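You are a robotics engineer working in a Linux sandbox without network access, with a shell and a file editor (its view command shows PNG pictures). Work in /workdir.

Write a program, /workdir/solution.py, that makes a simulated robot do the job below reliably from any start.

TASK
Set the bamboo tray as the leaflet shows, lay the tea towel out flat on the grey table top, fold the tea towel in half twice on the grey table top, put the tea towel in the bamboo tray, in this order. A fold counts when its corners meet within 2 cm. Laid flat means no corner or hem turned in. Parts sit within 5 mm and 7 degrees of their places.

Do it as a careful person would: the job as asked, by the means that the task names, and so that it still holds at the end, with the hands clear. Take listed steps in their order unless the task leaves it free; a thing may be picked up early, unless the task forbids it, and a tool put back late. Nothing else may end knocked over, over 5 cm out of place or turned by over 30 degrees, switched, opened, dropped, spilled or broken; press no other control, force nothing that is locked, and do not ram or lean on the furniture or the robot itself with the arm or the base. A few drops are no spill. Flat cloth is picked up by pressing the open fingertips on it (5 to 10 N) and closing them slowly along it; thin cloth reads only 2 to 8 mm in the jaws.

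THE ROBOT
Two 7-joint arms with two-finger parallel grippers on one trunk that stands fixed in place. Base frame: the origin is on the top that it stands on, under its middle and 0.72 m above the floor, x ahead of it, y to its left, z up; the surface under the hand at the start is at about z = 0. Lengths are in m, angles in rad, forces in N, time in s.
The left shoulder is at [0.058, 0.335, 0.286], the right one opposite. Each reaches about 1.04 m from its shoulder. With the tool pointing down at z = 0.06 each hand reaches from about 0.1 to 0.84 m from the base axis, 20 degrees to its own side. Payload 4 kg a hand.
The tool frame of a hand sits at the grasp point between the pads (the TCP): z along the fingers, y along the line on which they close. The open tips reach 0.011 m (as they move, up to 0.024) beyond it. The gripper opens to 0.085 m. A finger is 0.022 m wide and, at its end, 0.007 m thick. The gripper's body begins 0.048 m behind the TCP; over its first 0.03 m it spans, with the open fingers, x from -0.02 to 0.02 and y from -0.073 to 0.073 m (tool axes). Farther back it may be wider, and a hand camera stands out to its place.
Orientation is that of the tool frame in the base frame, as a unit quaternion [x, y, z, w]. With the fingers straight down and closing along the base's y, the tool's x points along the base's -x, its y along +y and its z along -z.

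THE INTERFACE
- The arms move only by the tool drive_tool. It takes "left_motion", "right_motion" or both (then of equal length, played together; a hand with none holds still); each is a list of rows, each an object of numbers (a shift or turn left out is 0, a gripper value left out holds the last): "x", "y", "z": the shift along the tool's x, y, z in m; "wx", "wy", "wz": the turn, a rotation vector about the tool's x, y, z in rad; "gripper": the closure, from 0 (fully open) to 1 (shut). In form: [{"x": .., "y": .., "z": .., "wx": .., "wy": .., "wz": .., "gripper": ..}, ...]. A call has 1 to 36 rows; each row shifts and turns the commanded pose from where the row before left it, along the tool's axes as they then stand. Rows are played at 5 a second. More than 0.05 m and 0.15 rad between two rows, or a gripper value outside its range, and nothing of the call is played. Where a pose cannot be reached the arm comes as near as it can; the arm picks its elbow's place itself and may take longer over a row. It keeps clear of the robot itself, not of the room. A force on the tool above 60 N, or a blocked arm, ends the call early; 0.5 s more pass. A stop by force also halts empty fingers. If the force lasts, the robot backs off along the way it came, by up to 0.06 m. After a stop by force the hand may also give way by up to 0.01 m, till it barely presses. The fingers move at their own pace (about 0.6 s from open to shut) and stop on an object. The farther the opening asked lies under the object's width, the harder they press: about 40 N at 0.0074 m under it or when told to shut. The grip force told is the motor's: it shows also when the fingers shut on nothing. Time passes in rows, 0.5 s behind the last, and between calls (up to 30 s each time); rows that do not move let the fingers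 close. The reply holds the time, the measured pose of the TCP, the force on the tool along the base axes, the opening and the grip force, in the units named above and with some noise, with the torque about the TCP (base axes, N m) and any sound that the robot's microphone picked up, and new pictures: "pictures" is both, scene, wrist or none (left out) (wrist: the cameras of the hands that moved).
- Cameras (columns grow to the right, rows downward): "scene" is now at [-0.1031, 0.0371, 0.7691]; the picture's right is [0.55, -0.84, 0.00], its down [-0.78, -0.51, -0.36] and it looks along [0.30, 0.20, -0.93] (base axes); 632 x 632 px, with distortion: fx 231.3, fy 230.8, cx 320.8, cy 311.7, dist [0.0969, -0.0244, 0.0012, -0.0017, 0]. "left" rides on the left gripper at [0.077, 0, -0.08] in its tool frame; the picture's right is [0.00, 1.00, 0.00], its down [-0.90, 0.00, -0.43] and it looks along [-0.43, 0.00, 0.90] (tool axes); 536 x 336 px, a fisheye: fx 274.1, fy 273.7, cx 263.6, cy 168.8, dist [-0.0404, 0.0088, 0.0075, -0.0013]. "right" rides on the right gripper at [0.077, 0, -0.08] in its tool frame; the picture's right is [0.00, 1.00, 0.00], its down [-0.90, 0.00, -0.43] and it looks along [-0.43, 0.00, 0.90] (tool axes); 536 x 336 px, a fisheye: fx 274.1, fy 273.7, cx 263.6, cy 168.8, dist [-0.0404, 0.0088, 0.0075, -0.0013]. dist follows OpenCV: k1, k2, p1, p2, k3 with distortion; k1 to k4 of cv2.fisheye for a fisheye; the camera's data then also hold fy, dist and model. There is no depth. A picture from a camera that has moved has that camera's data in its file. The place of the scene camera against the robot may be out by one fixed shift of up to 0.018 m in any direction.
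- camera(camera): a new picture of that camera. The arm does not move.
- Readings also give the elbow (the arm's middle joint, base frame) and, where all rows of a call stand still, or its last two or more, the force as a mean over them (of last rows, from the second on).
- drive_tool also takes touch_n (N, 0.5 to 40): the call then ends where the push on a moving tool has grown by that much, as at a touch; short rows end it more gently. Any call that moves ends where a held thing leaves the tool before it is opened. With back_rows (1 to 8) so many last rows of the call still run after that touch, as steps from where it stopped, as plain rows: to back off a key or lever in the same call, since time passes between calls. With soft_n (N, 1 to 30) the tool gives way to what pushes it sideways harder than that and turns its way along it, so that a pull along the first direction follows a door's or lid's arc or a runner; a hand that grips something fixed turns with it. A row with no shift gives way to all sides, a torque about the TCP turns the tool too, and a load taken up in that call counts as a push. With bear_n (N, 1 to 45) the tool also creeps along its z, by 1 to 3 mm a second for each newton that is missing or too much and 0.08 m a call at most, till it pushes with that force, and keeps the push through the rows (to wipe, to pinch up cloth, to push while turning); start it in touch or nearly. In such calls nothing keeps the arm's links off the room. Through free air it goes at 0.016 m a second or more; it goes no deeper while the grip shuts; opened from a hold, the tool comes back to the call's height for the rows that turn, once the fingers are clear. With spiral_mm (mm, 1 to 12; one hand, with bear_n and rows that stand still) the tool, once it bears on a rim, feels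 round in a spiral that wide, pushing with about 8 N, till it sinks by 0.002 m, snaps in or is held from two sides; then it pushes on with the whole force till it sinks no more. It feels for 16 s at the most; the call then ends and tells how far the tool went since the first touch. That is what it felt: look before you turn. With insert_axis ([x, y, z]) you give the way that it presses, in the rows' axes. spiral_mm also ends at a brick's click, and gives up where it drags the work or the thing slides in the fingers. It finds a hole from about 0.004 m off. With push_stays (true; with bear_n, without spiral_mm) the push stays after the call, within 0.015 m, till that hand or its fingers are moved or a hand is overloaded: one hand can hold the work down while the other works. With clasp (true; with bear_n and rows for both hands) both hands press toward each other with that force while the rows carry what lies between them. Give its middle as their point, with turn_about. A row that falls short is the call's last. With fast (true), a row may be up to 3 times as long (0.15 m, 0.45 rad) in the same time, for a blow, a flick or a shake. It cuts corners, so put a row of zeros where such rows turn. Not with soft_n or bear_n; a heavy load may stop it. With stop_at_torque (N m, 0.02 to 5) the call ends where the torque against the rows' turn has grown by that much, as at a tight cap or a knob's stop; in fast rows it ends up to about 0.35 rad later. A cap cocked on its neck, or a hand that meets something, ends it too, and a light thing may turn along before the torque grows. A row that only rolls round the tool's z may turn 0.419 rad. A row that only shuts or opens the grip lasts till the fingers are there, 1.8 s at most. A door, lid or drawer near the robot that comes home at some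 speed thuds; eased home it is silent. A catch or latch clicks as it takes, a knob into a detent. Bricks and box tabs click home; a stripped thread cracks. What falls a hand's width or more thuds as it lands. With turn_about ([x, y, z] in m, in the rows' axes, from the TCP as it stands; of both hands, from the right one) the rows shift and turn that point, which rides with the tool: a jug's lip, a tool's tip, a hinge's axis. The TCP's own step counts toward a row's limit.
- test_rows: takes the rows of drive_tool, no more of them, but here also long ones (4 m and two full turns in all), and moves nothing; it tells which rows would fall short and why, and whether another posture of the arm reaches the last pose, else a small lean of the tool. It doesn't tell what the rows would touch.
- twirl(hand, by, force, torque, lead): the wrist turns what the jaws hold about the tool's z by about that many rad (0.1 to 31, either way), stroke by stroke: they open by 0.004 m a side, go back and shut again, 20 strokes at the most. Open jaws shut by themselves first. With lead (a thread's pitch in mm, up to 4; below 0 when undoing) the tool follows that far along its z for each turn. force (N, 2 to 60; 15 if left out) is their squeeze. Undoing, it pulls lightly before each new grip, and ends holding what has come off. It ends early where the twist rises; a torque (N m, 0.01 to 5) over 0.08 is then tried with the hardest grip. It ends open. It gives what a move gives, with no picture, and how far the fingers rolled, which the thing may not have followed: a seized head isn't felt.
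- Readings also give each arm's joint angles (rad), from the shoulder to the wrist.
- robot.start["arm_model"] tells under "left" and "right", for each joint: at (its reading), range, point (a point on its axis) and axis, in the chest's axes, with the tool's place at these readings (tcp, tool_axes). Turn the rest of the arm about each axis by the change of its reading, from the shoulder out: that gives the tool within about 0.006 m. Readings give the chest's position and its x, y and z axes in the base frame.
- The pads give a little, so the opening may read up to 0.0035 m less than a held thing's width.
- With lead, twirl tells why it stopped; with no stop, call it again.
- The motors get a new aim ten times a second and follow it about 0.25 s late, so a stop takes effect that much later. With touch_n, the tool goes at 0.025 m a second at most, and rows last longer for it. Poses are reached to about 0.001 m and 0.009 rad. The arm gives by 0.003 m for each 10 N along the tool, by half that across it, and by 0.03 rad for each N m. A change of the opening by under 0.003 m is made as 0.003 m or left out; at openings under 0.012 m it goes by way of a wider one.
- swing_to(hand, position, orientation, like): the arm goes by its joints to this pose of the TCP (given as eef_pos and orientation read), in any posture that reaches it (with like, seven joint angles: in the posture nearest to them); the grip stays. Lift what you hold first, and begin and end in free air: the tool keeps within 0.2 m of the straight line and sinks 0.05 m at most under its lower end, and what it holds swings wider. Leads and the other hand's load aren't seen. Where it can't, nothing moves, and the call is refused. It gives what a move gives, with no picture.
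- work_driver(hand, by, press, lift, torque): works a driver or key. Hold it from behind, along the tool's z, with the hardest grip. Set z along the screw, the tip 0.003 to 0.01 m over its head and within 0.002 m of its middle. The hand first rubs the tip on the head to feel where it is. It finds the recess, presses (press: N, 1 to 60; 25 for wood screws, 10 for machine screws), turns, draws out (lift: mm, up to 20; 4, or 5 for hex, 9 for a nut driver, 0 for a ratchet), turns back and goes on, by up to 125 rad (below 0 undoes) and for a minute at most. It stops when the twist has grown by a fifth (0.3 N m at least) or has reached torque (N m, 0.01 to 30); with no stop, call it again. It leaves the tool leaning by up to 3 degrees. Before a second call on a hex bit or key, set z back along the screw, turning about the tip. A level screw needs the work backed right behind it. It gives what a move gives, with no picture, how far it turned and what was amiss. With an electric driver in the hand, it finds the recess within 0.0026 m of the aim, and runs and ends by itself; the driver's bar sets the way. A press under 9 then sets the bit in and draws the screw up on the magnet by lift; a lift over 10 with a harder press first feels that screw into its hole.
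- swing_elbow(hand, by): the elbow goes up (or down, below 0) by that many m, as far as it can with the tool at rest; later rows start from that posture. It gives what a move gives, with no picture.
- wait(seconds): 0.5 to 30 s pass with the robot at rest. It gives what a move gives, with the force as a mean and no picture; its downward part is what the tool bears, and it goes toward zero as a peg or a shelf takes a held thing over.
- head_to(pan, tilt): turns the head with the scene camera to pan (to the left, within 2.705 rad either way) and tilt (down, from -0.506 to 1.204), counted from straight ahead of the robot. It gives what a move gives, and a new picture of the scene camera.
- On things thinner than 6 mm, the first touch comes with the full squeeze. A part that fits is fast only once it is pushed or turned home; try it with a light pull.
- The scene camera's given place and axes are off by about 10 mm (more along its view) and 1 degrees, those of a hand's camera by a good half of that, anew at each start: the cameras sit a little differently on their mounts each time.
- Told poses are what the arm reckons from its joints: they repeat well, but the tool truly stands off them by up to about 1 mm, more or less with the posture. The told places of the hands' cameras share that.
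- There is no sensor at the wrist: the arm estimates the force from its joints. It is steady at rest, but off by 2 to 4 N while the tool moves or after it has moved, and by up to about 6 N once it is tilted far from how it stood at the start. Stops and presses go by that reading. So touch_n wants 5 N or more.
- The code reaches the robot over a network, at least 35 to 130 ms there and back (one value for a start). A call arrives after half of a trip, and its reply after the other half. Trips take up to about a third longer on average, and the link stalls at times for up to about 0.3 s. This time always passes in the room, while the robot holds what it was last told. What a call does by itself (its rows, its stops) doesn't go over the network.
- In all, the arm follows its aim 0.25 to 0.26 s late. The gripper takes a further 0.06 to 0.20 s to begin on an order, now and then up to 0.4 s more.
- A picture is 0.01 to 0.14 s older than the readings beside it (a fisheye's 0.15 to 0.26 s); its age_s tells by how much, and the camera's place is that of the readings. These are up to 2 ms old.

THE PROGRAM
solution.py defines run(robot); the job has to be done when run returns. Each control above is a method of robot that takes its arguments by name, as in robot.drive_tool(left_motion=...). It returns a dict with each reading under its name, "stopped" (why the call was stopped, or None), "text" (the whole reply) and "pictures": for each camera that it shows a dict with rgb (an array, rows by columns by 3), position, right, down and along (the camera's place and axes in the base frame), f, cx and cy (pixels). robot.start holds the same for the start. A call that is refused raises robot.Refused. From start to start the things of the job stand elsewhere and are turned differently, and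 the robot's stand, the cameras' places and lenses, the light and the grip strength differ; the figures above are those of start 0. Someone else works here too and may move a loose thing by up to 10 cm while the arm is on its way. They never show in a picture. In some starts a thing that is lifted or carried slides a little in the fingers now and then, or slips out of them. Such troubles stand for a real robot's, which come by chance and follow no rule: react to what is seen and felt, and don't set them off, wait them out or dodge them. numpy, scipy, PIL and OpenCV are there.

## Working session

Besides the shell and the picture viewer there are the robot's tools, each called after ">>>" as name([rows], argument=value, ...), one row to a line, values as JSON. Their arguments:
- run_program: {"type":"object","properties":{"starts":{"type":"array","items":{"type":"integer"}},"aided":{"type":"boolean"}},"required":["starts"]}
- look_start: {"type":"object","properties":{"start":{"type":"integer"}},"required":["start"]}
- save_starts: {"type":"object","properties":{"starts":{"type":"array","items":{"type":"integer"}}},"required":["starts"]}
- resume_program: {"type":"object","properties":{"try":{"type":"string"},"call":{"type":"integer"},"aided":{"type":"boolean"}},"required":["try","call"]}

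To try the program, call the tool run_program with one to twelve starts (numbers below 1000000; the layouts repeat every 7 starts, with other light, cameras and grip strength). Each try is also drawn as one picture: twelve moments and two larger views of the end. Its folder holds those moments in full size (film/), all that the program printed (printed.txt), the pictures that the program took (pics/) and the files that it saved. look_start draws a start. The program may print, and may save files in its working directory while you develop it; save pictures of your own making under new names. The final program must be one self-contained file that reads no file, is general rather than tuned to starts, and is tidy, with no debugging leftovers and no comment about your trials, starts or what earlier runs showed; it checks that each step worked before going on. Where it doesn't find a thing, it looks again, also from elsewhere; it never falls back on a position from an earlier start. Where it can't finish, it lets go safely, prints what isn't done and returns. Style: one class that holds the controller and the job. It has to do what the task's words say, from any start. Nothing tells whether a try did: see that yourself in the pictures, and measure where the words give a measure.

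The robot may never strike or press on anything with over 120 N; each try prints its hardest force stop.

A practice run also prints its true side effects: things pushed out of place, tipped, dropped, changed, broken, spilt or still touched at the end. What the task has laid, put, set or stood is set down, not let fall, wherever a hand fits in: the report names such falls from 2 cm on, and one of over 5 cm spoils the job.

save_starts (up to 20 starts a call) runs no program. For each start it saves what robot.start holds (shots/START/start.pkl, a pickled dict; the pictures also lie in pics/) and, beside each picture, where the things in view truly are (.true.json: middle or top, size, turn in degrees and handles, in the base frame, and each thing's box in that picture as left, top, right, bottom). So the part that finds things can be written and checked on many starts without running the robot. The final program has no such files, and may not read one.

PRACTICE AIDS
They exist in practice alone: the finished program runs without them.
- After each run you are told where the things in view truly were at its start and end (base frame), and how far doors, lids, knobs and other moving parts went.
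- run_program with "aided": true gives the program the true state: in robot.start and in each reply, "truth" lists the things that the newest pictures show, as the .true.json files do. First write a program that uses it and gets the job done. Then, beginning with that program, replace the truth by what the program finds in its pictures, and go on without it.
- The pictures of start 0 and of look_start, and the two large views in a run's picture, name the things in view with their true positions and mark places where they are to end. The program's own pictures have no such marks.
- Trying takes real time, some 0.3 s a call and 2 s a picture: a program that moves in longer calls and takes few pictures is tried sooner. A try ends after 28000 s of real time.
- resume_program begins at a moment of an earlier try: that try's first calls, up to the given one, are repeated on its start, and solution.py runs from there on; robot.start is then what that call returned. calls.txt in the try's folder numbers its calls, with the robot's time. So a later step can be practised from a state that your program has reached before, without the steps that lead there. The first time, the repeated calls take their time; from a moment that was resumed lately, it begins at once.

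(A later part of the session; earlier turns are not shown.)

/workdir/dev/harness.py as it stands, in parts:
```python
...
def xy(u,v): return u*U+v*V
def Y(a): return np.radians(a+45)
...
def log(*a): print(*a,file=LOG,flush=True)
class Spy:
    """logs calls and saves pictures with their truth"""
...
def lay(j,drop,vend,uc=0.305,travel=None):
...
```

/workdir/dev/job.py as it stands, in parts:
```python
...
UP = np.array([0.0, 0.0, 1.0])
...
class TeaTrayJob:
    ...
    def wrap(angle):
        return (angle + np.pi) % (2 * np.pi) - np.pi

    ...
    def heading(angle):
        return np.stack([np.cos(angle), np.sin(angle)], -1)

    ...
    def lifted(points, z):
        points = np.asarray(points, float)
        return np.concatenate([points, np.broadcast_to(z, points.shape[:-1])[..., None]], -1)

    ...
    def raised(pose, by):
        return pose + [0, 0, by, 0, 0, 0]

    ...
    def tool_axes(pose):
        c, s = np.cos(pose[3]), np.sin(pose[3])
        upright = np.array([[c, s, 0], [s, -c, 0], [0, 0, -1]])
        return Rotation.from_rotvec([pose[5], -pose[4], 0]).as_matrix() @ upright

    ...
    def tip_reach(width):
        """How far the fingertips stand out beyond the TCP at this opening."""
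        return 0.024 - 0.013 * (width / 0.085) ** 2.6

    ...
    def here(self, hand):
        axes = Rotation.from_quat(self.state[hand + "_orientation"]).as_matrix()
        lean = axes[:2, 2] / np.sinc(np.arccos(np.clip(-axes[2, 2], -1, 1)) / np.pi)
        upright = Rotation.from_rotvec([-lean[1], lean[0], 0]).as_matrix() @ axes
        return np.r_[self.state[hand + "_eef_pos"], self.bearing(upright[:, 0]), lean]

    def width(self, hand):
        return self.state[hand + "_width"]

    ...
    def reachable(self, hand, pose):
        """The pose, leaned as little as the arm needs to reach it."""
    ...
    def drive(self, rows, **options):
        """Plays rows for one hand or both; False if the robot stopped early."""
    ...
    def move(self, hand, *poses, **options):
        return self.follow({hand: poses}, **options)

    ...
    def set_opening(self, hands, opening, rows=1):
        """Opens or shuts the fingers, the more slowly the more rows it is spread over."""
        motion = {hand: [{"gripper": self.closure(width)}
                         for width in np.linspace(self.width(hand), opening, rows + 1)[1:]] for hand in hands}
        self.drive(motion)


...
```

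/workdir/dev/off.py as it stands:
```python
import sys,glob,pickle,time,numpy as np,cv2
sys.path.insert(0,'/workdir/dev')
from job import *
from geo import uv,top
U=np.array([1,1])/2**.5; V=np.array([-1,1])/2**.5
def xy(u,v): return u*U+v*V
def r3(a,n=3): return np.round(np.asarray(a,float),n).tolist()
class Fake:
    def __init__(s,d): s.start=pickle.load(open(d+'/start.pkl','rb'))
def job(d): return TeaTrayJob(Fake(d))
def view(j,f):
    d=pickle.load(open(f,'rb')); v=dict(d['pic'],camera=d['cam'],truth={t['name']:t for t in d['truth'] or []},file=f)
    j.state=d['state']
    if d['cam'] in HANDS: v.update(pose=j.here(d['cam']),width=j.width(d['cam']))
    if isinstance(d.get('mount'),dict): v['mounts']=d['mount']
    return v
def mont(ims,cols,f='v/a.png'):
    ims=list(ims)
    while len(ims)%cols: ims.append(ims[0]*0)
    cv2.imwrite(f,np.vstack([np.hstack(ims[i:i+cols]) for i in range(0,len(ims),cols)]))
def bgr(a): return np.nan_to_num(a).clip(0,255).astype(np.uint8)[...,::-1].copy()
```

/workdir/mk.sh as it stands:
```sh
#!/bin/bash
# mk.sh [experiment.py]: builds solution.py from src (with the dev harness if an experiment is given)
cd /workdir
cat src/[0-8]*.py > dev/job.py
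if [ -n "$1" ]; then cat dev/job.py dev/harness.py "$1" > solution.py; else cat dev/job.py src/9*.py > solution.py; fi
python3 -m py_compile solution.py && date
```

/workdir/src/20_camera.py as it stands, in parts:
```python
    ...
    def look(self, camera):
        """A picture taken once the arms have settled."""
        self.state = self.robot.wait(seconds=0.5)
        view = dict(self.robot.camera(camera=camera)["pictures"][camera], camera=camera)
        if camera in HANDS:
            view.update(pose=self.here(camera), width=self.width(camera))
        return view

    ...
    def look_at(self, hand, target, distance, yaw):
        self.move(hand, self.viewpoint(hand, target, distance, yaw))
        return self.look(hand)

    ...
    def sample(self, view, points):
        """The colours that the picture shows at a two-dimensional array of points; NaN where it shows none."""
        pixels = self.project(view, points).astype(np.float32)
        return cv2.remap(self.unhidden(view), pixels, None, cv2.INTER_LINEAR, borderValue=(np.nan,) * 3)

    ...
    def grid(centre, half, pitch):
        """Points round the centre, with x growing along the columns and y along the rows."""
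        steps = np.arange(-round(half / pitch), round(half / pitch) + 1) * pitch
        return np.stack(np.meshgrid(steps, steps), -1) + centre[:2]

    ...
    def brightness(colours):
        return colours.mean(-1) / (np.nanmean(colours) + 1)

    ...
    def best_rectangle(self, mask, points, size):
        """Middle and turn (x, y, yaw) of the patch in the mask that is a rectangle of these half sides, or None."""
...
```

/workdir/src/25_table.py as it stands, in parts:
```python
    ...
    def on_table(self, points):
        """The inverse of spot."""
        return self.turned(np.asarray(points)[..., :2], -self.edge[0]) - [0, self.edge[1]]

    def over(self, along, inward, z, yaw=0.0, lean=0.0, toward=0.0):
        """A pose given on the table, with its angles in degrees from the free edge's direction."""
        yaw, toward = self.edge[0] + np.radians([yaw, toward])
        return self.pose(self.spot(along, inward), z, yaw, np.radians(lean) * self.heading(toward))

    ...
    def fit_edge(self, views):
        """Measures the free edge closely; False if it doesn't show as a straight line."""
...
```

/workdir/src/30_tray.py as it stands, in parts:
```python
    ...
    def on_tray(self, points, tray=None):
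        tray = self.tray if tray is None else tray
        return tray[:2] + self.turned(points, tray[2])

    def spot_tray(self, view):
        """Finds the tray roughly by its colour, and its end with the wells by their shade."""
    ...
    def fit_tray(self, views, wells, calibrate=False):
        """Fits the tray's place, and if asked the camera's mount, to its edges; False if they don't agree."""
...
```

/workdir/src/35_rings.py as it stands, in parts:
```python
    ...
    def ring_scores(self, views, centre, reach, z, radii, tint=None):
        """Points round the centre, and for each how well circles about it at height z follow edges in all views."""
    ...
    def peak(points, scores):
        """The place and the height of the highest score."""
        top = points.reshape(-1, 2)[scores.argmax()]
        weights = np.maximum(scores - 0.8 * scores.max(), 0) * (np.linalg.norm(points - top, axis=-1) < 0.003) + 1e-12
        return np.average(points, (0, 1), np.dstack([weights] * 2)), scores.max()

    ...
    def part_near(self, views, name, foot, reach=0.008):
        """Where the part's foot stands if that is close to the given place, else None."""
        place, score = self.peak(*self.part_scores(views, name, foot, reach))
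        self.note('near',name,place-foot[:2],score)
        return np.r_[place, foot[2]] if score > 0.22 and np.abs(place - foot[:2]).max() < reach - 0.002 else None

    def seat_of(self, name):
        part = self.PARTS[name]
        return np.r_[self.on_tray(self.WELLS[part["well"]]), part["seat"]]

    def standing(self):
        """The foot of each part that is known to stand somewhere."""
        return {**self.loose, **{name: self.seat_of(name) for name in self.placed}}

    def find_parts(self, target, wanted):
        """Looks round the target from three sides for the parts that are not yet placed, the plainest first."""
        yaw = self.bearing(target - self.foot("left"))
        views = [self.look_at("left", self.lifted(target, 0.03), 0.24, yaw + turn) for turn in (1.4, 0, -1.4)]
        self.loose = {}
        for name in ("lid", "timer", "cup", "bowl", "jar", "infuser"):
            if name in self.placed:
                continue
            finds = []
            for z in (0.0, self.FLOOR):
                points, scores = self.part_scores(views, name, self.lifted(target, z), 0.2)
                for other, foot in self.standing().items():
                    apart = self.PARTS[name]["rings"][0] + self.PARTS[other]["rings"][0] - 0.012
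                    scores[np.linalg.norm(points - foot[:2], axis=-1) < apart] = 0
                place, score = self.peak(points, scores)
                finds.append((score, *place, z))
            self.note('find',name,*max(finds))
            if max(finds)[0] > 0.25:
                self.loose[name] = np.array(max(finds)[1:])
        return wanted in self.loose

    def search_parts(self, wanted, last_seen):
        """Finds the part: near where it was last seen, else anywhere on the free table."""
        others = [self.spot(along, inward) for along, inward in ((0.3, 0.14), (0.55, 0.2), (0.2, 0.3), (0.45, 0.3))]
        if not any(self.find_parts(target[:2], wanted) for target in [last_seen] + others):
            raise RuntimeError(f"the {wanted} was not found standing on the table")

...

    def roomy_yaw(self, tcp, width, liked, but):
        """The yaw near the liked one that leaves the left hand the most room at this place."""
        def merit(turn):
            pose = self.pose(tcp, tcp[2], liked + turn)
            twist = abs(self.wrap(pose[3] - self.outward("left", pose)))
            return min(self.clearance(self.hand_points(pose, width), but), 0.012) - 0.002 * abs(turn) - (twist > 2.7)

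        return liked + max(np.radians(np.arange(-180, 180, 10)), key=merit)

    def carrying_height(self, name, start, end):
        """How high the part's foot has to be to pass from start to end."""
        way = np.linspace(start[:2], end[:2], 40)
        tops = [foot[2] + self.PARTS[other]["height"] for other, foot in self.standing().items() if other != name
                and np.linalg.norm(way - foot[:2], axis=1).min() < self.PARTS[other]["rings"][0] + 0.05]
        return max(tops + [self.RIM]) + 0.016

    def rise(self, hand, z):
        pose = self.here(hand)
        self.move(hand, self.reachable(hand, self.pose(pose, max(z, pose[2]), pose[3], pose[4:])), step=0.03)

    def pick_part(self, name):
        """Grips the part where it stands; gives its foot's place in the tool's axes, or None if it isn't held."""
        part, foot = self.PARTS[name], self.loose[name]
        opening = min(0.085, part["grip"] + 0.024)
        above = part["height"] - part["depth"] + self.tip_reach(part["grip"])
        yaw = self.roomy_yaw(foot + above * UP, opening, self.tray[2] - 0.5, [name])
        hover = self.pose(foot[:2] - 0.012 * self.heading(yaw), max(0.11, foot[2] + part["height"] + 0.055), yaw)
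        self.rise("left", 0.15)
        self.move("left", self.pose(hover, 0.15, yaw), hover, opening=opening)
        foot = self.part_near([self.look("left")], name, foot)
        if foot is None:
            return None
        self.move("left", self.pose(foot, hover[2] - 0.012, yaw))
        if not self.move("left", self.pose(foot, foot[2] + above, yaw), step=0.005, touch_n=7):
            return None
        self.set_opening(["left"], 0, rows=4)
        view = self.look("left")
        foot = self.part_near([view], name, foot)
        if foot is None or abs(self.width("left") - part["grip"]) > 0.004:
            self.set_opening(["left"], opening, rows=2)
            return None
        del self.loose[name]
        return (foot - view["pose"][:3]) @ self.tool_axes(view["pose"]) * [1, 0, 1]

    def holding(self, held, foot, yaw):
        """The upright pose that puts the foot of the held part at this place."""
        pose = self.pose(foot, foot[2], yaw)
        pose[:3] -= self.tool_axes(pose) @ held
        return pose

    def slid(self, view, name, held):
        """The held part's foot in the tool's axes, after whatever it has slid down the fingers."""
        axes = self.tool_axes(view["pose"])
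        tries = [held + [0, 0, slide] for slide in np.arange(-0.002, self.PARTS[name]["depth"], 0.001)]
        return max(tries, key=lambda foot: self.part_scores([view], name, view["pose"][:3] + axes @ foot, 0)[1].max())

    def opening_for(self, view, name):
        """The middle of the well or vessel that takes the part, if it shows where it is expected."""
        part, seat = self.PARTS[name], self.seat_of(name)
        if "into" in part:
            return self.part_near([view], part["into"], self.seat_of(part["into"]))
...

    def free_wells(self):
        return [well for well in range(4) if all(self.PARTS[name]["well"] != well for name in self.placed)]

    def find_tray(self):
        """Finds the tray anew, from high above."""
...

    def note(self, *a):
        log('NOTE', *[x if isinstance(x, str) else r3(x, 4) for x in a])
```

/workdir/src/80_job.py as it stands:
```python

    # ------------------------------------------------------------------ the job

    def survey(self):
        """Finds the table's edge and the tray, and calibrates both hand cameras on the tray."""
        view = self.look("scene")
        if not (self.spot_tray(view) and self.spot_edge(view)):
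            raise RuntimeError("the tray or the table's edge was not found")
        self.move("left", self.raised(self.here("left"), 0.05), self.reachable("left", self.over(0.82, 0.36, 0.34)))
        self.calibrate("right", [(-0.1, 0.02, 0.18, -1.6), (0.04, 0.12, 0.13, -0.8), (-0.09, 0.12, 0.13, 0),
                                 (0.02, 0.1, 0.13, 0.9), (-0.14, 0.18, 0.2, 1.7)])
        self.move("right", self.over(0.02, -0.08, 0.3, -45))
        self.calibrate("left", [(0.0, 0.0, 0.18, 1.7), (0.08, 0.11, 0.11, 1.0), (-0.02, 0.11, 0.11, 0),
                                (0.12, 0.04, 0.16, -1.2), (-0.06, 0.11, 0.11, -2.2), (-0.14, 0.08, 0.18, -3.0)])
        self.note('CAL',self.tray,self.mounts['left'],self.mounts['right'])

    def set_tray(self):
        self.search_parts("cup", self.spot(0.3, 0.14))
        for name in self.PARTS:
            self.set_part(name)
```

```bash
cd /workdir; grep -o "spiral_mm.*" runs/031_start11/log.txt | cut -c1-600; python3 - <<'EOF'
s=open('src/35_rings.py').read()
a=s.index("    def pick_part"); b=s.index("    def note(")
s=s[:a]+'''    def pick_part(self, name):
        """Grips the part where it stands; gives its foot's place in the tool's axes, or None if it isn't held."""
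        part, foot = self.PARTS[name], self.loose.pop(name)
        opening = min(0.085, part["grip"] + 0.024)
        above = part["height"] - part["depth"] + self.tip_reach(part["grip"])
        yaw = self.roomy_yaw(foot + above * UP, opening, self.tray[2] - 0.5)
        hover = self.pose(foot[:2] - 0.012 * self.heading(yaw), max(0.11, foot[2] + part["height"] + 0.055), yaw)
        self.rise("left", 0.15)
        self.move("left", self.pose(hover, 0.15, yaw), hover, opening=opening)
        foot = self.part_near([self.look("left")], name, foot)
        if foot is None:
            return None
        self.move("left", self.pose(foot, hover[2] - 0.012, yaw))
        if not self.move("left", self.pose(foot, foot[2] + above, yaw), step=0.005, touch_n=7):
            return None
        self.set_opening(["left"], 0, rows=4)
        if not self.holds(name):
            self.set_opening(["left"], opening, rows=2)
            return None
        pose = self.here("left")
        return (foot - pose[:3]) @ self.tool_axes(pose) * [1, 0, 1]

    def holds(self, name):
        return abs(self.width("left") - self.PARTS[name]["grip"]) < 0.004

    def carry(self, held, yaw, *feet, **options):
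        """Takes the foot of the held part through these places."""
        axes = self.tool_axes(self.pose((0, 0), 0, yaw))
        return self.move("left", *(np.r_[foot - axes @ held, yaw, 0, 0] for foot in feet), **options)

    def lower(self, held, yaw, foot):
        """Lowers the held part toward this place till it touches; gives how far above the place that was."""
        self.carry(held, yaw, foot - 0.006 * UP, step=0.002, touch_n=5)
        return self.here("left")[2] - held[2] - foot[2]

    def mouth_for(self, view, name):
        """The middle of the well or vessel that takes the part, if it shows where it is expected."""
        part, seat = self.PARTS[name], self.seat_of(name)
        if "into" in part:
            foot = self.part_near([view], part["into"], self.seat_of(part["into"]))
            return None if foot is None else foot + self.PARTS[part["into"]]["height"] * UP
        place, score = self.peak(*self.ring_scores([view], seat, 0.008, self.BLOCK, [self.WELL_RADII[part["well"]]]))
        self.note('well',name,place-seat[:2],score)
        return np.r_[place, self.BLOCK] if score > 0.3 and np.abs(place - seat[:2]).max() < 0.006 else None

    def place_part(self, name, held):
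        """Carries the held part to its seat and lets it go there; failing that, sets it down in the tray."""
        part = self.PARTS[name]
        below = [other for other in self.placed if self.PARTS[other]["well"] == part["well"]]
        top = max([self.RIM] + [self.PARTS[other]["seat"] + self.PARTS[other]["height"] for other in below])
        for _ in range(3):
            seat = self.seat_of(name)
            yaw = self.roomy_yaw(seat + held[2] * UP, part["grip"] + 0.02, self.tray[2], below)
            beside = self.on_tray(self.WELLS[part["well"]] - [0.01, 0.085])
            high = max(self.carrying_height(self.here("left"), beside), top + 0.02)
            self.rise("left", high + held[2])
            self.carry(held, yaw, self.lifted(beside, high), self.lifted(beside, top + 0.02), step=0.03)
            mouth = self.mouth_for(self.look("left"), name)
            if mouth is not None or not self.holds(name):
                break
            self.find_tray()
        if mouth is not None and self.holds(name):
            self.carry(held, yaw, self.lifted(mouth[:2], top + 0.02), mouth + 0.014 * UP, step=0.02)
            allowed = min(0.55 * (mouth[2] - seat[2]), 0.008)
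            short = self.lower(held, yaw, self.lifted(mouth[:2], seat[2]))
            self.note('short',name,short)
            if allowed < short < mouth[2] - seat[2] + 0.006 and self.holds(name):
                self.drive({"left": [{}, {}]}, bear_n=8, spiral_mm=3)
                short = self.here("left")[2] - held[2] - seat[2]
                self.note('short',name,short,self.state['stopped'])
            if not -0.004 < short < allowed and self.holds(name):
                self.set_aside(held, yaw, top)
        self.set_opening(["left"], part["grip"] + 0.02, rows=3)

    def set_aside(self, held, yaw, top):
        """Sets the held part down in the tray's recess, from where it can be gripped anew."""
        self.rise("left", top + 0.03 + held[2])
        self.find_tray()
        spot = self.lifted(self.on_tray(self.RECESS), self.FLOOR)
        self.carry(held, yaw, spot + 0.12 * UP, spot + 0.03 * UP)
        self.lower(held, yaw, spot)

    def is_seated(self, name):
        self.rise("left", self.PARTS[name]["seat"] + self.PARTS[name]["height"] + 0.06)
        views = self.find_tray([well for well in self.free_wells() if well != self.PARTS[name]["well"]])
        self.note('tray',self.tray)
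        foot = self.part_near(views, name, self.seat_of(name))
        return foot is not None and np.linalg.norm(foot - self.seat_of(name)) < 0.004

    def set_part(self, name):
        last_seen = self.spot(0.3, 0.14)
        for _ in range(6):
            if name not in self.loose:
                self.rise("left", 0.18)
                self.search_parts(name, last_seen)
            last_seen = self.loose[name]
            held = self.pick_part(name)
            if held is not None:
                self.place_part(name, held)
                last_seen = self.here("left")
                if self.is_seated(name):
                    self.placed.append(name)
                    return
        raise RuntimeError(f"the {name} could not be set in its place")

'''+s[b:]
s=s.replace("def roomy_yaw(self, tcp, width, liked, but):","def roomy_yaw(self, tcp, width, liked, but=()):")
s=s.replace('''    def carrying_height(self, name, start, end):
        """How high the part's foot has to be to pass from start to end."""''','''    def carrying_height(self, start, end):
        """How high a carried part's foot has to be to pass from start to end."""''')
s=s.replace('''self.standing().items() if other != name
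                and np.linalg''','''self.standing().items()
                if np.linalg''').replace("return max(tops + [self.RIM]) + 0.016","return max(tops + [self.RIM]) + 0.02")
s=s.replace("    def standing(self):",'''    def free_wells(self):
        return [well for well in range(4) if all(self.PARTS[name]["well"] != well for name in self.placed)]

    def standing(self):''')
open('src/35_rings.py','w').write(s)
s=open('src/30_tray.py').read()
s+='''
    def find_tray(self, wells=()):
        """Finds the tray anew from above, and gives the views that show it."""
        for distance, turn in ((0.22, -1.2), (0.32, -0.3), (0.32, 1.0), (0.32, -2.0)):
            view = self.look_at("left", self.lifted(self.on_tray([0, 0.02]), 0), distance, self.edge[0] + turn)
            if self.spot_tray(view) and self.fit_tray([view], wells):
                return [view]
        raise RuntimeError("the tray was not found")
'''
open('src/30_tray.py','w').write(s)
s=open('src/20_camera.py').read()
s=s.replace("return colours.mean(-1) / (np.nanmean(colours) + 1)","return colours.mean(-1) / (np.nansum(colours) / (np.isfinite(colours).sum() + 1) + 1)")
open('src/20_camera.py','w').write(s)
EOF
cat > src/40_board.py <<'EOF'

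    # ------------------------------------------------------------------ the parts board

    def slide(self, start, way, force):
        """Sets the right hand's open fingertips on something flat and takes it along through the way's poses."""
        self.move("right", self.raised(start, 0.1), self.raised(start, 0.04), opening=0.085)
        self.move("right", start, step=0.004, touch_n=5)
        self.drive({"right": [{}, {}]}, bear_n=force)
        z = self.here("right")[2]
        self.move("right", *(self.pose(pose, z, pose[3]) for pose in way), step=0.02, bear_n=force)
        self.rise("right", 0.07)

    def find_board(self, expected):
        """The middle and turn of the empty board, which is darker and browner than the table."""
        for distance, turn in ((0.25, -1.4), (0.33, -0.6), (0.33, 0.6)):
            target = self.spot(max(self.on_table(expected)[0], 0.12), 0.14)
            view = self.look_at("right", self.lifted(target, 0), distance, self.edge[0] + turn)
            points = self.grid(target, 0.36, 0.002)
            colours = self.sample(view, self.lifted(points, self.FLOOR))
            warmth = self.warmth(colours) - self.warmth(self.table_colour(view))
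            board = self.best_rectangle((warmth > 0.045) & (warmth < 0.16), points, self.BOARD)
            if board is not None:
                return np.r_[board[:2], self.edge[0] + self.wrap(2 * (board[2] - self.edge[0])) / 2]
        raise RuntimeError("the parts board was not found")

    def move_board(self, board, goal):
        """Slides the board to the goal (x, y, yaw), by its end that is farther from the robot."""
        for _ in range(3):
            start, end = (self.pose(place[:2] + 0.07 * self.heading(place[2]), 0, place[2]) for place in (board, goal))
            self.slide(start, [end], 12)
            board = self.find_board(goal)
            self.note('board',board,goal)
            if np.linalg.norm(board[:2] - goal[:2]) < 0.02 and abs(board[2] - goal[2]) < 0.2:
                return
        raise RuntimeError("the parts board could not be slid")
EOF
cat >> src/25_table.py <<'EOF'

    def table_colour(self, view):
        """The colour that the grey table top has in this picture."""
        along, inward = np.meshgrid(np.arange(-0.1, 0.95, 0.01), np.arange(0.01, 0.46, 0.01))
        colours = self.sample(view, self.lifted(self.spot(along, inward), 0)).reshape(-1, 3)
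        colours = colours[np.isfinite(colours).all(1)]
        warmth = self.warmth(colours)
        return np.median(colours[warmth <= np.percentile(warmth, 25) + 0.01], axis=0)
EOF
cat >> src/80_job.py <<'EOF'

    def clear_table(self):
        """Measures the table's edge and slides the empty board out of the way; gives where it lay."""
        self.move("left", self.raised(self.here("left"), 0.05), self.reachable("left", self.over(0.75, 0.33, 0.3)))
        views = [self.look_at("right", self.lifted(self.spot(along, 0.08), 0), 0.22, self.edge[0] + 1.5) for along in (0.2, 0.4)]
        if not self.fit_edge(views):
            raise RuntimeError("the table's edge could not be measured")
        board = self.find_board(self.spot(0.28, 0.14))
        self.note('edge',self.edge,board)
        self.move_board(board, np.r_[self.spot(-0.01, 0.125), self.edge[0]])
        return board
EOF
cat > dev/e22.py <<'EOF'
def run(robot):
    r=Spy(robot); j=r.job=TeaTrayJob(r); L='left'; R='right'
    j.survey(); j.set_tray(); j.clear_table()
    j.move(R,j.over(0.02,-0.08,0.3,-45))
    j.look_at(L,j.lifted(xy(0.89,0.06),0),0.25,Y(90)); j.look_at(L,j.lifted(xy(0.89,0.06),0),0.25,Y(0)); j.look_at(L,j.lifted(xy(0.95,0.17),0),0.14,Y(60))
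EOF
./mk.sh dev/e22.py
```

```text
spiral_mm': 3} l[0.6889, -0.0415, 0.0542] w0.032 F[0.1, -1.6, 0.4] q[-0.5, 0.7, -0.3, 1.7, 0.3, 0.7, -0.7] stopped in row 2 (left hand): it sank and bears again, or is held from two sides; the commanded pose is now the measured one
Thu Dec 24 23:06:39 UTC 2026
```

>>> run_program(starts=[4,8,10,11], aided=true)

```text
start 4: the program ran to its end; ended at 306 s after 188 calls; force stops 0; side effects: none; picture: runs/032_start4/film.png
truly, at the start (base frame, m): brewing cup middle [0.408, 0.124, 0.037], turned 40.0 degrees; steel infuser middle [0.286, 0.02, 0.032], turned 40.0 degrees; china lid middle [0.408, 0.016, 0.021], turned 40.0 degrees; tasting bowl middle [0.339, -0.042, 0.027], turned 40.0 degrees; sample jar middle [0.471, 0.065, 0.032], turned 40.0 degrees; sand timer middle [0.344, 0.076, 0.042], turned 40.0 degrees; tea towel middle [0.588, 0.655, 0.017], its own corners [[0.648, 0.542, 0.001], [0.746, 0.611, 0.001], [0.558, 0.821, 0.001], [0.446, 0.727, 0.001]], 43% lying open; grey table top top [0.235, 0.289, 0.0], turned -135.0 degrees; bamboo tray top [0.589, 0.309, 0.006], turned 45.0 degrees; short parts board middle [0.373, 0.041, 0.003], turned 40.0 degrees; bamboo tray middle [0.56, 0.338, 0.012], turned 45.0 degrees; tasting leaflet middle [0.189, 0.62, 0.133], turned 41.0 degrees
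truly, at the end (base frame, m): brewing cup middle [0.413, 0.354, 0.037], turned 69.0 degrees; steel infuser middle [0.413, 0.354, 0.052], turned 89.0 degrees; china lid middle [0.413, 0.355, 0.086], turned 68.0 degrees; tasting bowl middle [0.468, 0.409, 0.027], turned 70.0 degrees; sample jar middle [0.517, 0.459, 0.032], turned 69.0 degrees; sand timer middle [0.554, 0.495, 0.042], turned 69.0 degrees; tea towel middle [0.588, 0.655, 0.017], its own corners [[0.648, 0.542, 0.001], [0.746, 0.611, 0.001], [0.558, 0.821, 0.001], [0.446, 0.727, 0.001]], 43% lying open; grey table top top [0.235, 0.289, 0.0], turned -135.0 degrees; bamboo tray top [0.589, 0.309, 0.006], turned 45.0 degrees; short parts board middle [0.164, -0.172, 0.003], turned 45.0 degrees; tasting leaflet middle [0.189, 0.62, 0.133], turned 41.0 degrees; bamboo tray middle [0.56, 0.338, 0.012], turned 45.0 degrees

start 8: the program crashed; ended at 498 s after 311 calls; force stops 0; side effects: none; picture: runs/032_start8/film.png
truly, at the start (base frame, m): brewing cup middle [0.396, 0.122, 0.037], turned 40.0 degrees; steel infuser middle [0.274, 0.019, 0.032], turned 40.0 degrees; china lid middle [0.396, 0.014, 0.021], turned 40.0 degrees; tasting bowl middle [0.327, -0.044, 0.027], turned 40.0 degrees; sample jar middle [0.459, 0.064, 0.032], turned 40.0 degrees; sand timer middle [0.332, 0.074, 0.042], turned 40.0 degrees; tea towel middle [0.589, 0.655, 0.017], its own corners [[0.648, 0.542, 0.001], [0.747, 0.611, 0.001], [0.558, 0.821, 0.001], [0.446, 0.727, 0.001]], 43% lying open; grey table top top [0.235, 0.288, 0.0], turned -135.0 degrees; bamboo tray top [0.589, 0.309, 0.006], turned 45.0 degrees; short parts board middle [0.361, 0.04, 0.003], turned 40.0 degrees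; tasting leaflet middle [0.227, 0.585, 0.133], turned 46.0 degrees; bamboo tray middle [0.56, 0.338, 0.012], turned 45.0 degrees
truly, at the end (base frame, m): brewing cup middle [0.411, 0.359, 0.037], turned 72.0 degrees; steel infuser middle [0.411, 0.358, 0.052], turned 94.0 degrees; china lid middle [0.413, 0.358, 0.086], turned 68.0 degrees; tasting bowl middle [0.468, 0.415, 0.027], turned 69.0 degrees; sample jar middle [0.515, 0.463, 0.032], turned -154.0 degrees; sand timer middle [0.332, 0.074, 0.042], turned 40.0 degrees; tea towel middle [0.589, 0.655, 0.017], its own corners [[0.648, 0.542, 0.001], [0.747, 0.611, 0.001], [0.558, 0.821, 0.001], [0.446, 0.727, 0.001]], 43% lying open; grey table top top [0.235, 0.288, 0.0], turned -135.0 degrees; bamboo tray top [0.587, 0.314, 0.006], turned 45.0 degrees; bamboo tray middle [0.558, 0.343, 0.012], turned 45.0 degrees; tasting leaflet middle [0.227, 0.585, 0.133], turned 46.0 degrees; short parts board middle [0.361, 0.04, 0.003], turned 40.0 degrees
Traceback (most recent call last):
  File "solution.py", line 878, in run
    j.survey(); j.set_tray(); j.clear_table()
                ~~~~~~~~~~^^
  File "solution.py", line 764, in set_tray
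    self.set_part(name)
    ~~~~~~~~~~~~~^^^^^^
  File "solution.py", line 706, in set_part
    raise RuntimeError(f"the {name} could not be set in its place")
RuntimeError: the jar could not be set in its place

start 10: the program crashed; ended at 218 s after 134 calls; force stops 0; side effects: none; picture: runs/032_start10/film.png
truly, at the start (base frame, m): brewing cup middle [0.368, 0.116, 0.037], turned 48.0 degrees; steel infuser middle [0.261, -0.003, 0.032], turned 48.0 degrees; china lid middle [0.382, 0.009, 0.021], turned 48.0 degrees; tasting bowl middle [0.322, -0.058, 0.027], turned 48.0 degrees; sample jar middle [0.438, 0.066, 0.032], turned 48.0 degrees; sand timer middle [0.311, 0.06, 0.042], turned 48.0 degrees; tea towel middle [0.589, 0.655, 0.017], its own corners [[0.648, 0.542, 0.001], [0.747, 0.611, 0.001], [0.558, 0.821, 0.001], [0.446, 0.727, 0.001]], 43% lying open; grey table top top [0.235, 0.288, 0.0], turned -135.0 degrees; bamboo tray top [0.589, 0.309, 0.006], turned 45.0 degrees; tasting leaflet middle [0.204, 0.595, 0.133], turned 58.0 degrees; short parts board middle [0.344, 0.03, 0.003], turned 48.0 degrees; bamboo tray middle [0.56, 0.338, 0.012], turned 45.0 degrees
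truly, at the end (base frame, m): brewing cup middle [0.413, 0.352, 0.037], turned 77.0 degrees; steel infuser middle [0.412, 0.351, 0.052], turned 87.0 degrees; china lid middle [0.382, 0.009, 0.021], turned 48.0 degrees; tasting bowl middle [0.322, -0.058, 0.027], turned 48.0 degrees; sample jar middle [0.438, 0.066, 0.032], turned 48.0 degrees; sand timer middle [0.311, 0.06, 0.042], turned 48.0 degrees; tea towel middle [0.589, 0.655, 0.017], its own corners [[0.648, 0.542, 0.001], [0.747, 0.611, 0.001], [0.558, 0.821, 0.001], [0.446, 0.727, 0.001]], 43% lying open; grey table top top [0.235, 0.288, 0.0], turned -135.0 degrees; bamboo tray top [0.589, 0.309, 0.006], turned 45.0 degrees; bamboo tray middle [0.56, 0.338, 0.012], turned 45.0 degrees; short parts board middle [0.344, 0.03, 0.003], turned 48.0 degrees; tasting leaflet middle [0.204, 0.595, 0.133], turned 58.0 degrees
Traceback (most recent call last):
  File "solution.py", line 878, in run
    j.survey(); j.set_tray(); j.clear_table()
                ~~~~~~~~~~^^
  File "solution.py", line 764, in set_tray
    self.set_part(name)
    ~~~~~~~~~~~~~^^^^^^
  File "solution.py", line 697, in set_part
    self.search_parts(name, last_seen)
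    ~~~~~~~~~~~~~~~~~^^^^^^^^^^^^^^^^^
  File "solution.py", line 561, in search_parts
    raise RuntimeError(f"the {wanted} was not found standing on the table")
RuntimeError: the infuser was not found standing on the table

start 11: the program ran to its end; ended at 427 s after 255 calls; force stops 0; side effects: none; picture: runs/032_start11/film.png
truly, at the start (base frame, m): brewing cup middle [0.408, 0.124, 0.037], turned 40.0 degrees; steel infuser middle [0.286, 0.02, 0.032], turned 40.0 degrees; china lid middle [0.408, 0.016, 0.021], turned 40.0 degrees; tasting bowl middle [0.339, -0.042, 0.027], turned 40.0 degrees; sample jar middle [0.471, 0.065, 0.032], turned 40.0 degrees; sand timer middle [0.344, 0.076, 0.042], turned 40.0 degrees; tea towel middle [0.588, 0.655, 0.017], its own corners [[0.648, 0.542, 0.001], [0.746, 0.611, 0.001], [0.558, 0.821, 0.001], [0.446, 0.727, 0.001]], 43% lying open; grey table top top [0.235, 0.289, 0.0], turned -135.0 degrees; bamboo tray top [0.589, 0.309, 0.006], turned 45.0 degrees; short parts board middle [0.373, 0.041, 0.003], turned 40.0 degrees; tasting leaflet middle [0.189, 0.62, 0.133], turned 41.0 degrees; bamboo tray middle [0.56, 0.338, 0.012], turned 45.0 degrees
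truly, at the end (base frame, m): brewing cup middle [0.415, 0.355, 0.037], turned 72.0 degrees; steel infuser middle [0.415, 0.356, 0.052], turned 89.0 degrees; china lid middle [0.417, 0.355, 0.086], turned 69.0 degrees; tasting bowl middle [0.471, 0.412, 0.027], turned 69.0 degrees; sample jar middle [0.52, 0.458, 0.032], turned 128.0 degrees; sand timer middle [0.558, 0.495, 0.042], turned 69.0 degrees; tea towel middle [0.588, 0.655, 0.017], its own corners [[0.648, 0.542, 0.001], [0.746, 0.611, 0.001], [0.558, 0.821, 0.001], [0.446, 0.727, 0.001]], 43% lying open; grey table top top [0.235, 0.289, 0.0], turned -135.0 degrees; bamboo tray top [0.59, 0.308, 0.006], turned 44.0 degrees; short parts board middle [0.161, -0.171, 0.003], turned 45.0 degrees; tasting leaflet middle [0.189, 0.62, 0.133], turned 41.0 degrees; bamboo tray middle [0.561, 0.338, 0.012], turned 44.0 degrees
```

```bash
cd /workdir; cat > dev/notes.sh <<'EOF'
#!/bin/bash
# notes.sh run [pattern]
cd /workdir; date; for d in runs/$1_start*; do echo "== $d"; grep -E "${2:-NOTE|REFUSED|reach}" $d/log.txt | sed 's/NOTE //; s, q\[[^]]*\],,g; s/drive_tool//' | cut -c1-200 | tr '\n' ';' | tr -d ','; echo; done
EOF
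chmod +x dev/notes.sh; dev/notes.sh 032 "short|board|edge|tray|REFUSED|reach|find cup"
```

```text
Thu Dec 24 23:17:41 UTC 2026
== runs/032_start10
find cup 0.5591 0.3682 0.1151 0.006;short cup 0.0001;tray [0.56 0.337 0.7839];short infuser -0.0002;tray [0.5605 0.3371 0.7843];
== runs/032_start11
find cup 0.5722 0.4078 0.1245 0.006;short cup 0.0072;short cup -0.0016 nan;tray [0.5619 0.3389 0.7733];short infuser -0.0001;tray [0.562 0.3388 0.7722];short lid -0.0001;tray [0.5618 0.3385 0.7709];short bowl -0.0001;tray [0.5619 0.3385 0.7729];short jar 0.0001;tray [0.5617 0.3387 0.771];short jar -0.0002;tray [0.5615 0.3387 0.7716];short jar 0.0002;tray [0.5616 0.3389 0.7712];short timer -0.0002;tray [0.5615 0.3383 0.7733];edge [0.7851 -0.3608] [0.3736 0.0426 0.7023];board [0.1614 -0.1688 0.7854] [0.1596 -0.1738 0.7851];
== runs/032_start4
find cup 0.5508 0.4068 0.1243 0.006;short cup 0.0001;tray [0.5593 0.3386 0.7847];short infuser 0.0003;tray [0.559 0.3388 0.7835];short lid 0.0002;tray [0.559 0.3386 0.7849];short bowl 0.0003;tray [0.5592 0.3388 0.7841];short jar 0.0;tray [0.559 0.3388 0.7837];short timer -0.001;tray [0.5589 0.3393 0.7923];edge [0.7848 -0.3605] [0.3727 0.0417 0.7023];board [0.1632 -0.1717 0.7854] [0.1593 -0.1737 0.7848];
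== runs/032_start8
find cup 0.4955 0.3949 0.1227 0.006;tray [0.5595 0.3379 0.7846];find cup 0.4802 0.3941 0.1235 0.006;short cup 0.0001;tray [0.5596 0.338 0.7853];short infuser 0.0008;tray [0.5595 0.3379 0.784];short lid 0.0001;tray [0.5596 0.338 0.7844];short bowl 0.0;tray [0.5594 0.3384 0.7839];short jar 0.0004;tray [0.5594 0.3378 0.7835];short jar 0.0109;short jar 0.0001 nan;tray [0.5588 0.3413 0.7784];short jar 0.0001;tray [0.5589 0.3418 0.7795];short jar 0.0109;short jar 0.0001 stopped in row 2 (left hand): it sank and bears again or is held from two sides; the commanded pose is now the measured one;tray [0.5589 0.3417 0.7792];short jar 0.0102;short jar -0.0001 nan;tray [0.5578 0.3428 0.7799];short jar 0.0001;tray [0.5576 0.343 0.7805];
```

```bash
cd /workdir; grep -h "near jar\|near infuser" runs/032_start8/log.txt runs/032_start10/log.txt runs/032_start11/log.txt runs/032_start4/log.txt| sed 's/NOTE near//' | tr '\n' ';'; echo; grep -h "near" runs/032_start4/log.txt| sed 's/NOTE near//' | tr '\n' ';'; echo; sed -n '/find infuser/,/find lid/p' runs/032_start8/log.txt | head -32 | cut -c1-170; cat > dev/t7.py <<'EOF'
from off import *
import re
ims=[]
for d,pat in (('runs/032_start8','tray'),('runs/032_start10','tray')):
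    j=job(d); L=open(d+'/log.txt').read().split('\n'); ns=[]
    for i,l in enumerate(L):
        if l.startswith('NOTE tray'): ns.append(int(L[i-1].split()[0]))
    for n in ([ns[0]-5,ns[0],ns[5]] if '8' in d[-1] else [ns[0],ns[1],ns[1]]):
        f=f'{d}/p{n:04d}_left.pkl'
        fs=[g for g in sorted(glob.glob(d+'/p*left.pkl')) if g<=f]
        ims.append(bgr(view(j,fs[-1])['rgb']))
mont(ims,3)
EOF
python3 dev/t7.py
```

```text
 infuser [0.0003, 0.0004] 0.3189; infuser [0.0001, -0.0003] 0.3966; infuser [0.0001, -0.0004] 0.3716; jar [-0.0006, -0.0002] 0.4202; jar [0.0064, -0.0077] 0.4757; jar [-0.0003, 0.0005] 0.4729; jar [0.0061, -0.0077] 0.4301; jar [-0.0001, 0.0004] 0.4863; jar [0.0058, -0.0078] 0.4597; jar [-0.0003, 0.0004] 0.4762; jar [0.0064, -0.0077] 0.4457; jar [-0.0006, 0.0005] 0.4685; jar [0.0055, -0.008] 0.3903; jar [-0.0003, 0.0004] 0.4792; jar [0.0062, -0.008] 0.4676; infuser [0.0003, -0.0004] 0.3026; infuser [0.001, -0.0045] 0.3748; infuser [-0.0009, 0.0004] 0.3248; infuser [0.0023, -0.0] 0.3426; infuser [0.0017, -0.0007] 0.3163; jar [-0.0004, -0.0008] 0.4263; jar [0.0066, -0.008] 0.4112; jar [-0.0004, 0.0003] 0.4849; jar [0.0062, -0.008] 0.461; jar [-0.0004, -0.0003] 0.4709; jar [0.0005, -0.0001] 0.4227; infuser [-0.0, 0.0007] 0.3425; infuser [0.0007, -0.0003] 0.3909; infuser [0.0011, 0.0001] 0.3754; jar [0.0002, -0.0007] 0.3794; jar [-0.0001, 0.0017] 0.4454;
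 cup [0.0004, 0.0002] 0.4792; cup [-0.0002, 0.0002] 0.5297; infuser [-0.0, 0.0007] 0.3425; cup [0.0002, 0.0003] 0.4479; infuser [0.0007, -0.0003] 0.3909; lid [0.0005, 0.0001] 0.5559; infuser [0.0011, 0.0001] 0.3754; lid [0.0016, 0.0007] 0.4199; bowl [0.0006, 0.0003] 0.4668; bowl [-0.0011, -0.0004] 0.3409; jar [0.0002, -0.0007] 0.3794; jar [-0.0001, 0.0017] 0.4454; timer [0.0005, 0.0004] 0.3947; timer [0.0024, -0.0015] 0.4119;
NOTE find infuser 0.3938 0.2744 0.0193 0.006
53 drive_tool t80/74  l[0.2884, -0.2399, 0.2702] w0.0851 F[-0.7, 2.1, 0.8] q[0.1, 0.5, -1.0, 1.6, 0.5, 1.3, 0.9] 
54 drive_tool t84/77  l[0.355, -0.1862, 0.1234] w0.0792 F[-0.2, 1.1, 0.9] q[0.3, 0.5, -0.3, 2.0, 0.2, 0.8, -1.1] 
55 wait t85/78 {'seconds': 0.5} 
56 camera left
NOTE near cup [-0.0002, 0.0001] 0.4852
57 drive_tool t86/80  l[0.3664, -0.1923, 0.1108] w0.0792 F[-0.8, 1.5, 2.5] q[0.3, 0.5, -0.3, 2.0, 0.2, 0.7, -1.1] 
58 drive_tool t89/82 {'touch_n': 7} l[0.3661, -0.1925, 0.0587] w0.0792 F[-0.9, 0.7, -1.0] q[0.4, 0.6, -0.3, 2.0, 0.3, 0.6, -1.1] 
59 drive_tool t91/84  l[0.366, -0.1926, 0.0588] w0.056 F[-1.5, 0.6, 2.5] q[0.4, 0.6, -0.3, 2.0, 0.3, 0.6, -1.1] 
60 drive_tool t92/86  l[0.3666, -0.1917, 0.0969] w0.0563 F[0.1, 0.4, 0.4] q[0.3, 0.5, -0.3, 2.0, 0.2, 0.7, -1.1] 
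61 drive_tool t92/86  l[0.374, -0.1897, 0.0963] w0.0049 F[-0.2, -0.2, 1.7] q[0.3, 0.5, -0.3, 2.0, 0.2, 0.7, -1.1] stopped in row 1 (left hand): the held thing left the to
62 wait t93/87 {'seconds': 0.5} 
63 camera left
NOTE well cup [-0.0007, -0.0012] 0.4464
64 drive_tool t95/89  l[0.374, -0.1897, 0.0962] w0.0752 F[-0.9, 0.5, 2.1] q[0.3, 0.5, -0.3, 2.0, 0.2, 0.7, -1.1] 
65 drive_tool t96/90  l[0.3736, -0.1897, 0.1288] w0.0752 F[-1.5, 1.2, 1.2] q[0.3, 0.5, -0.3, 1.9, 0.2, 0.8, -1.0] 
66 drive_tool t98/92  l[0.6369, -0.1399, 0.2188] w0.0752 F[0.0, 1.2, 1.5] q[-0.4, 0.6, -0.5, 1.5, 0.3, 1.2, 0.2] 
67 wait t99/92 {'seconds': 0.5} 
68 camera left
NOTE tray [0.5595, 0.3379, 0.7846]
NOTE near cup [0.0, 0.0] -0.0147
69 drive_tool t100/94  l[0.6371, -0.1401, 0.2192] w0.0752 F[0.0, 0.8, 2.2] q[-0.4, 0.6, -0.5, 1.5, 0.3, 1.2, 0.2] 
70 drive_tool t102/96  l[0.3828, -0.188, 0.2691] w0.0752 F[-1.1, 0.6, 1.3] q[0.3, 0.3, -0.3, 1.7, 0.1, 1.2, -1.5] 
71 wait t104/97 {'seconds': 0.5} 
72 camera left
73 drive_tool t106/101  l[0.3768, -0.2, 0.2701] w0.0752 F[-1.1, 0.7, 0.9] q[0.1, 0.3, -0.6, 1.7, 0.2, 1.2, -0.2] 
74 wait t108/101 {'seconds': 0.5} 
75 camera left
76 drive_tool t110/106  l[0.3647, -0.1929, 0.2703] w0.0752 F[-0.4, 0.5, 1.6] q[-0.1, 0.4, -1.0, 1.7, 0.3, 1.2, 1.0] 
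77 wait t111/108 {'seconds': 0.5} 
78 camera left
NOTE find lid 0.5602 0.3947 0.0151 0.006
```

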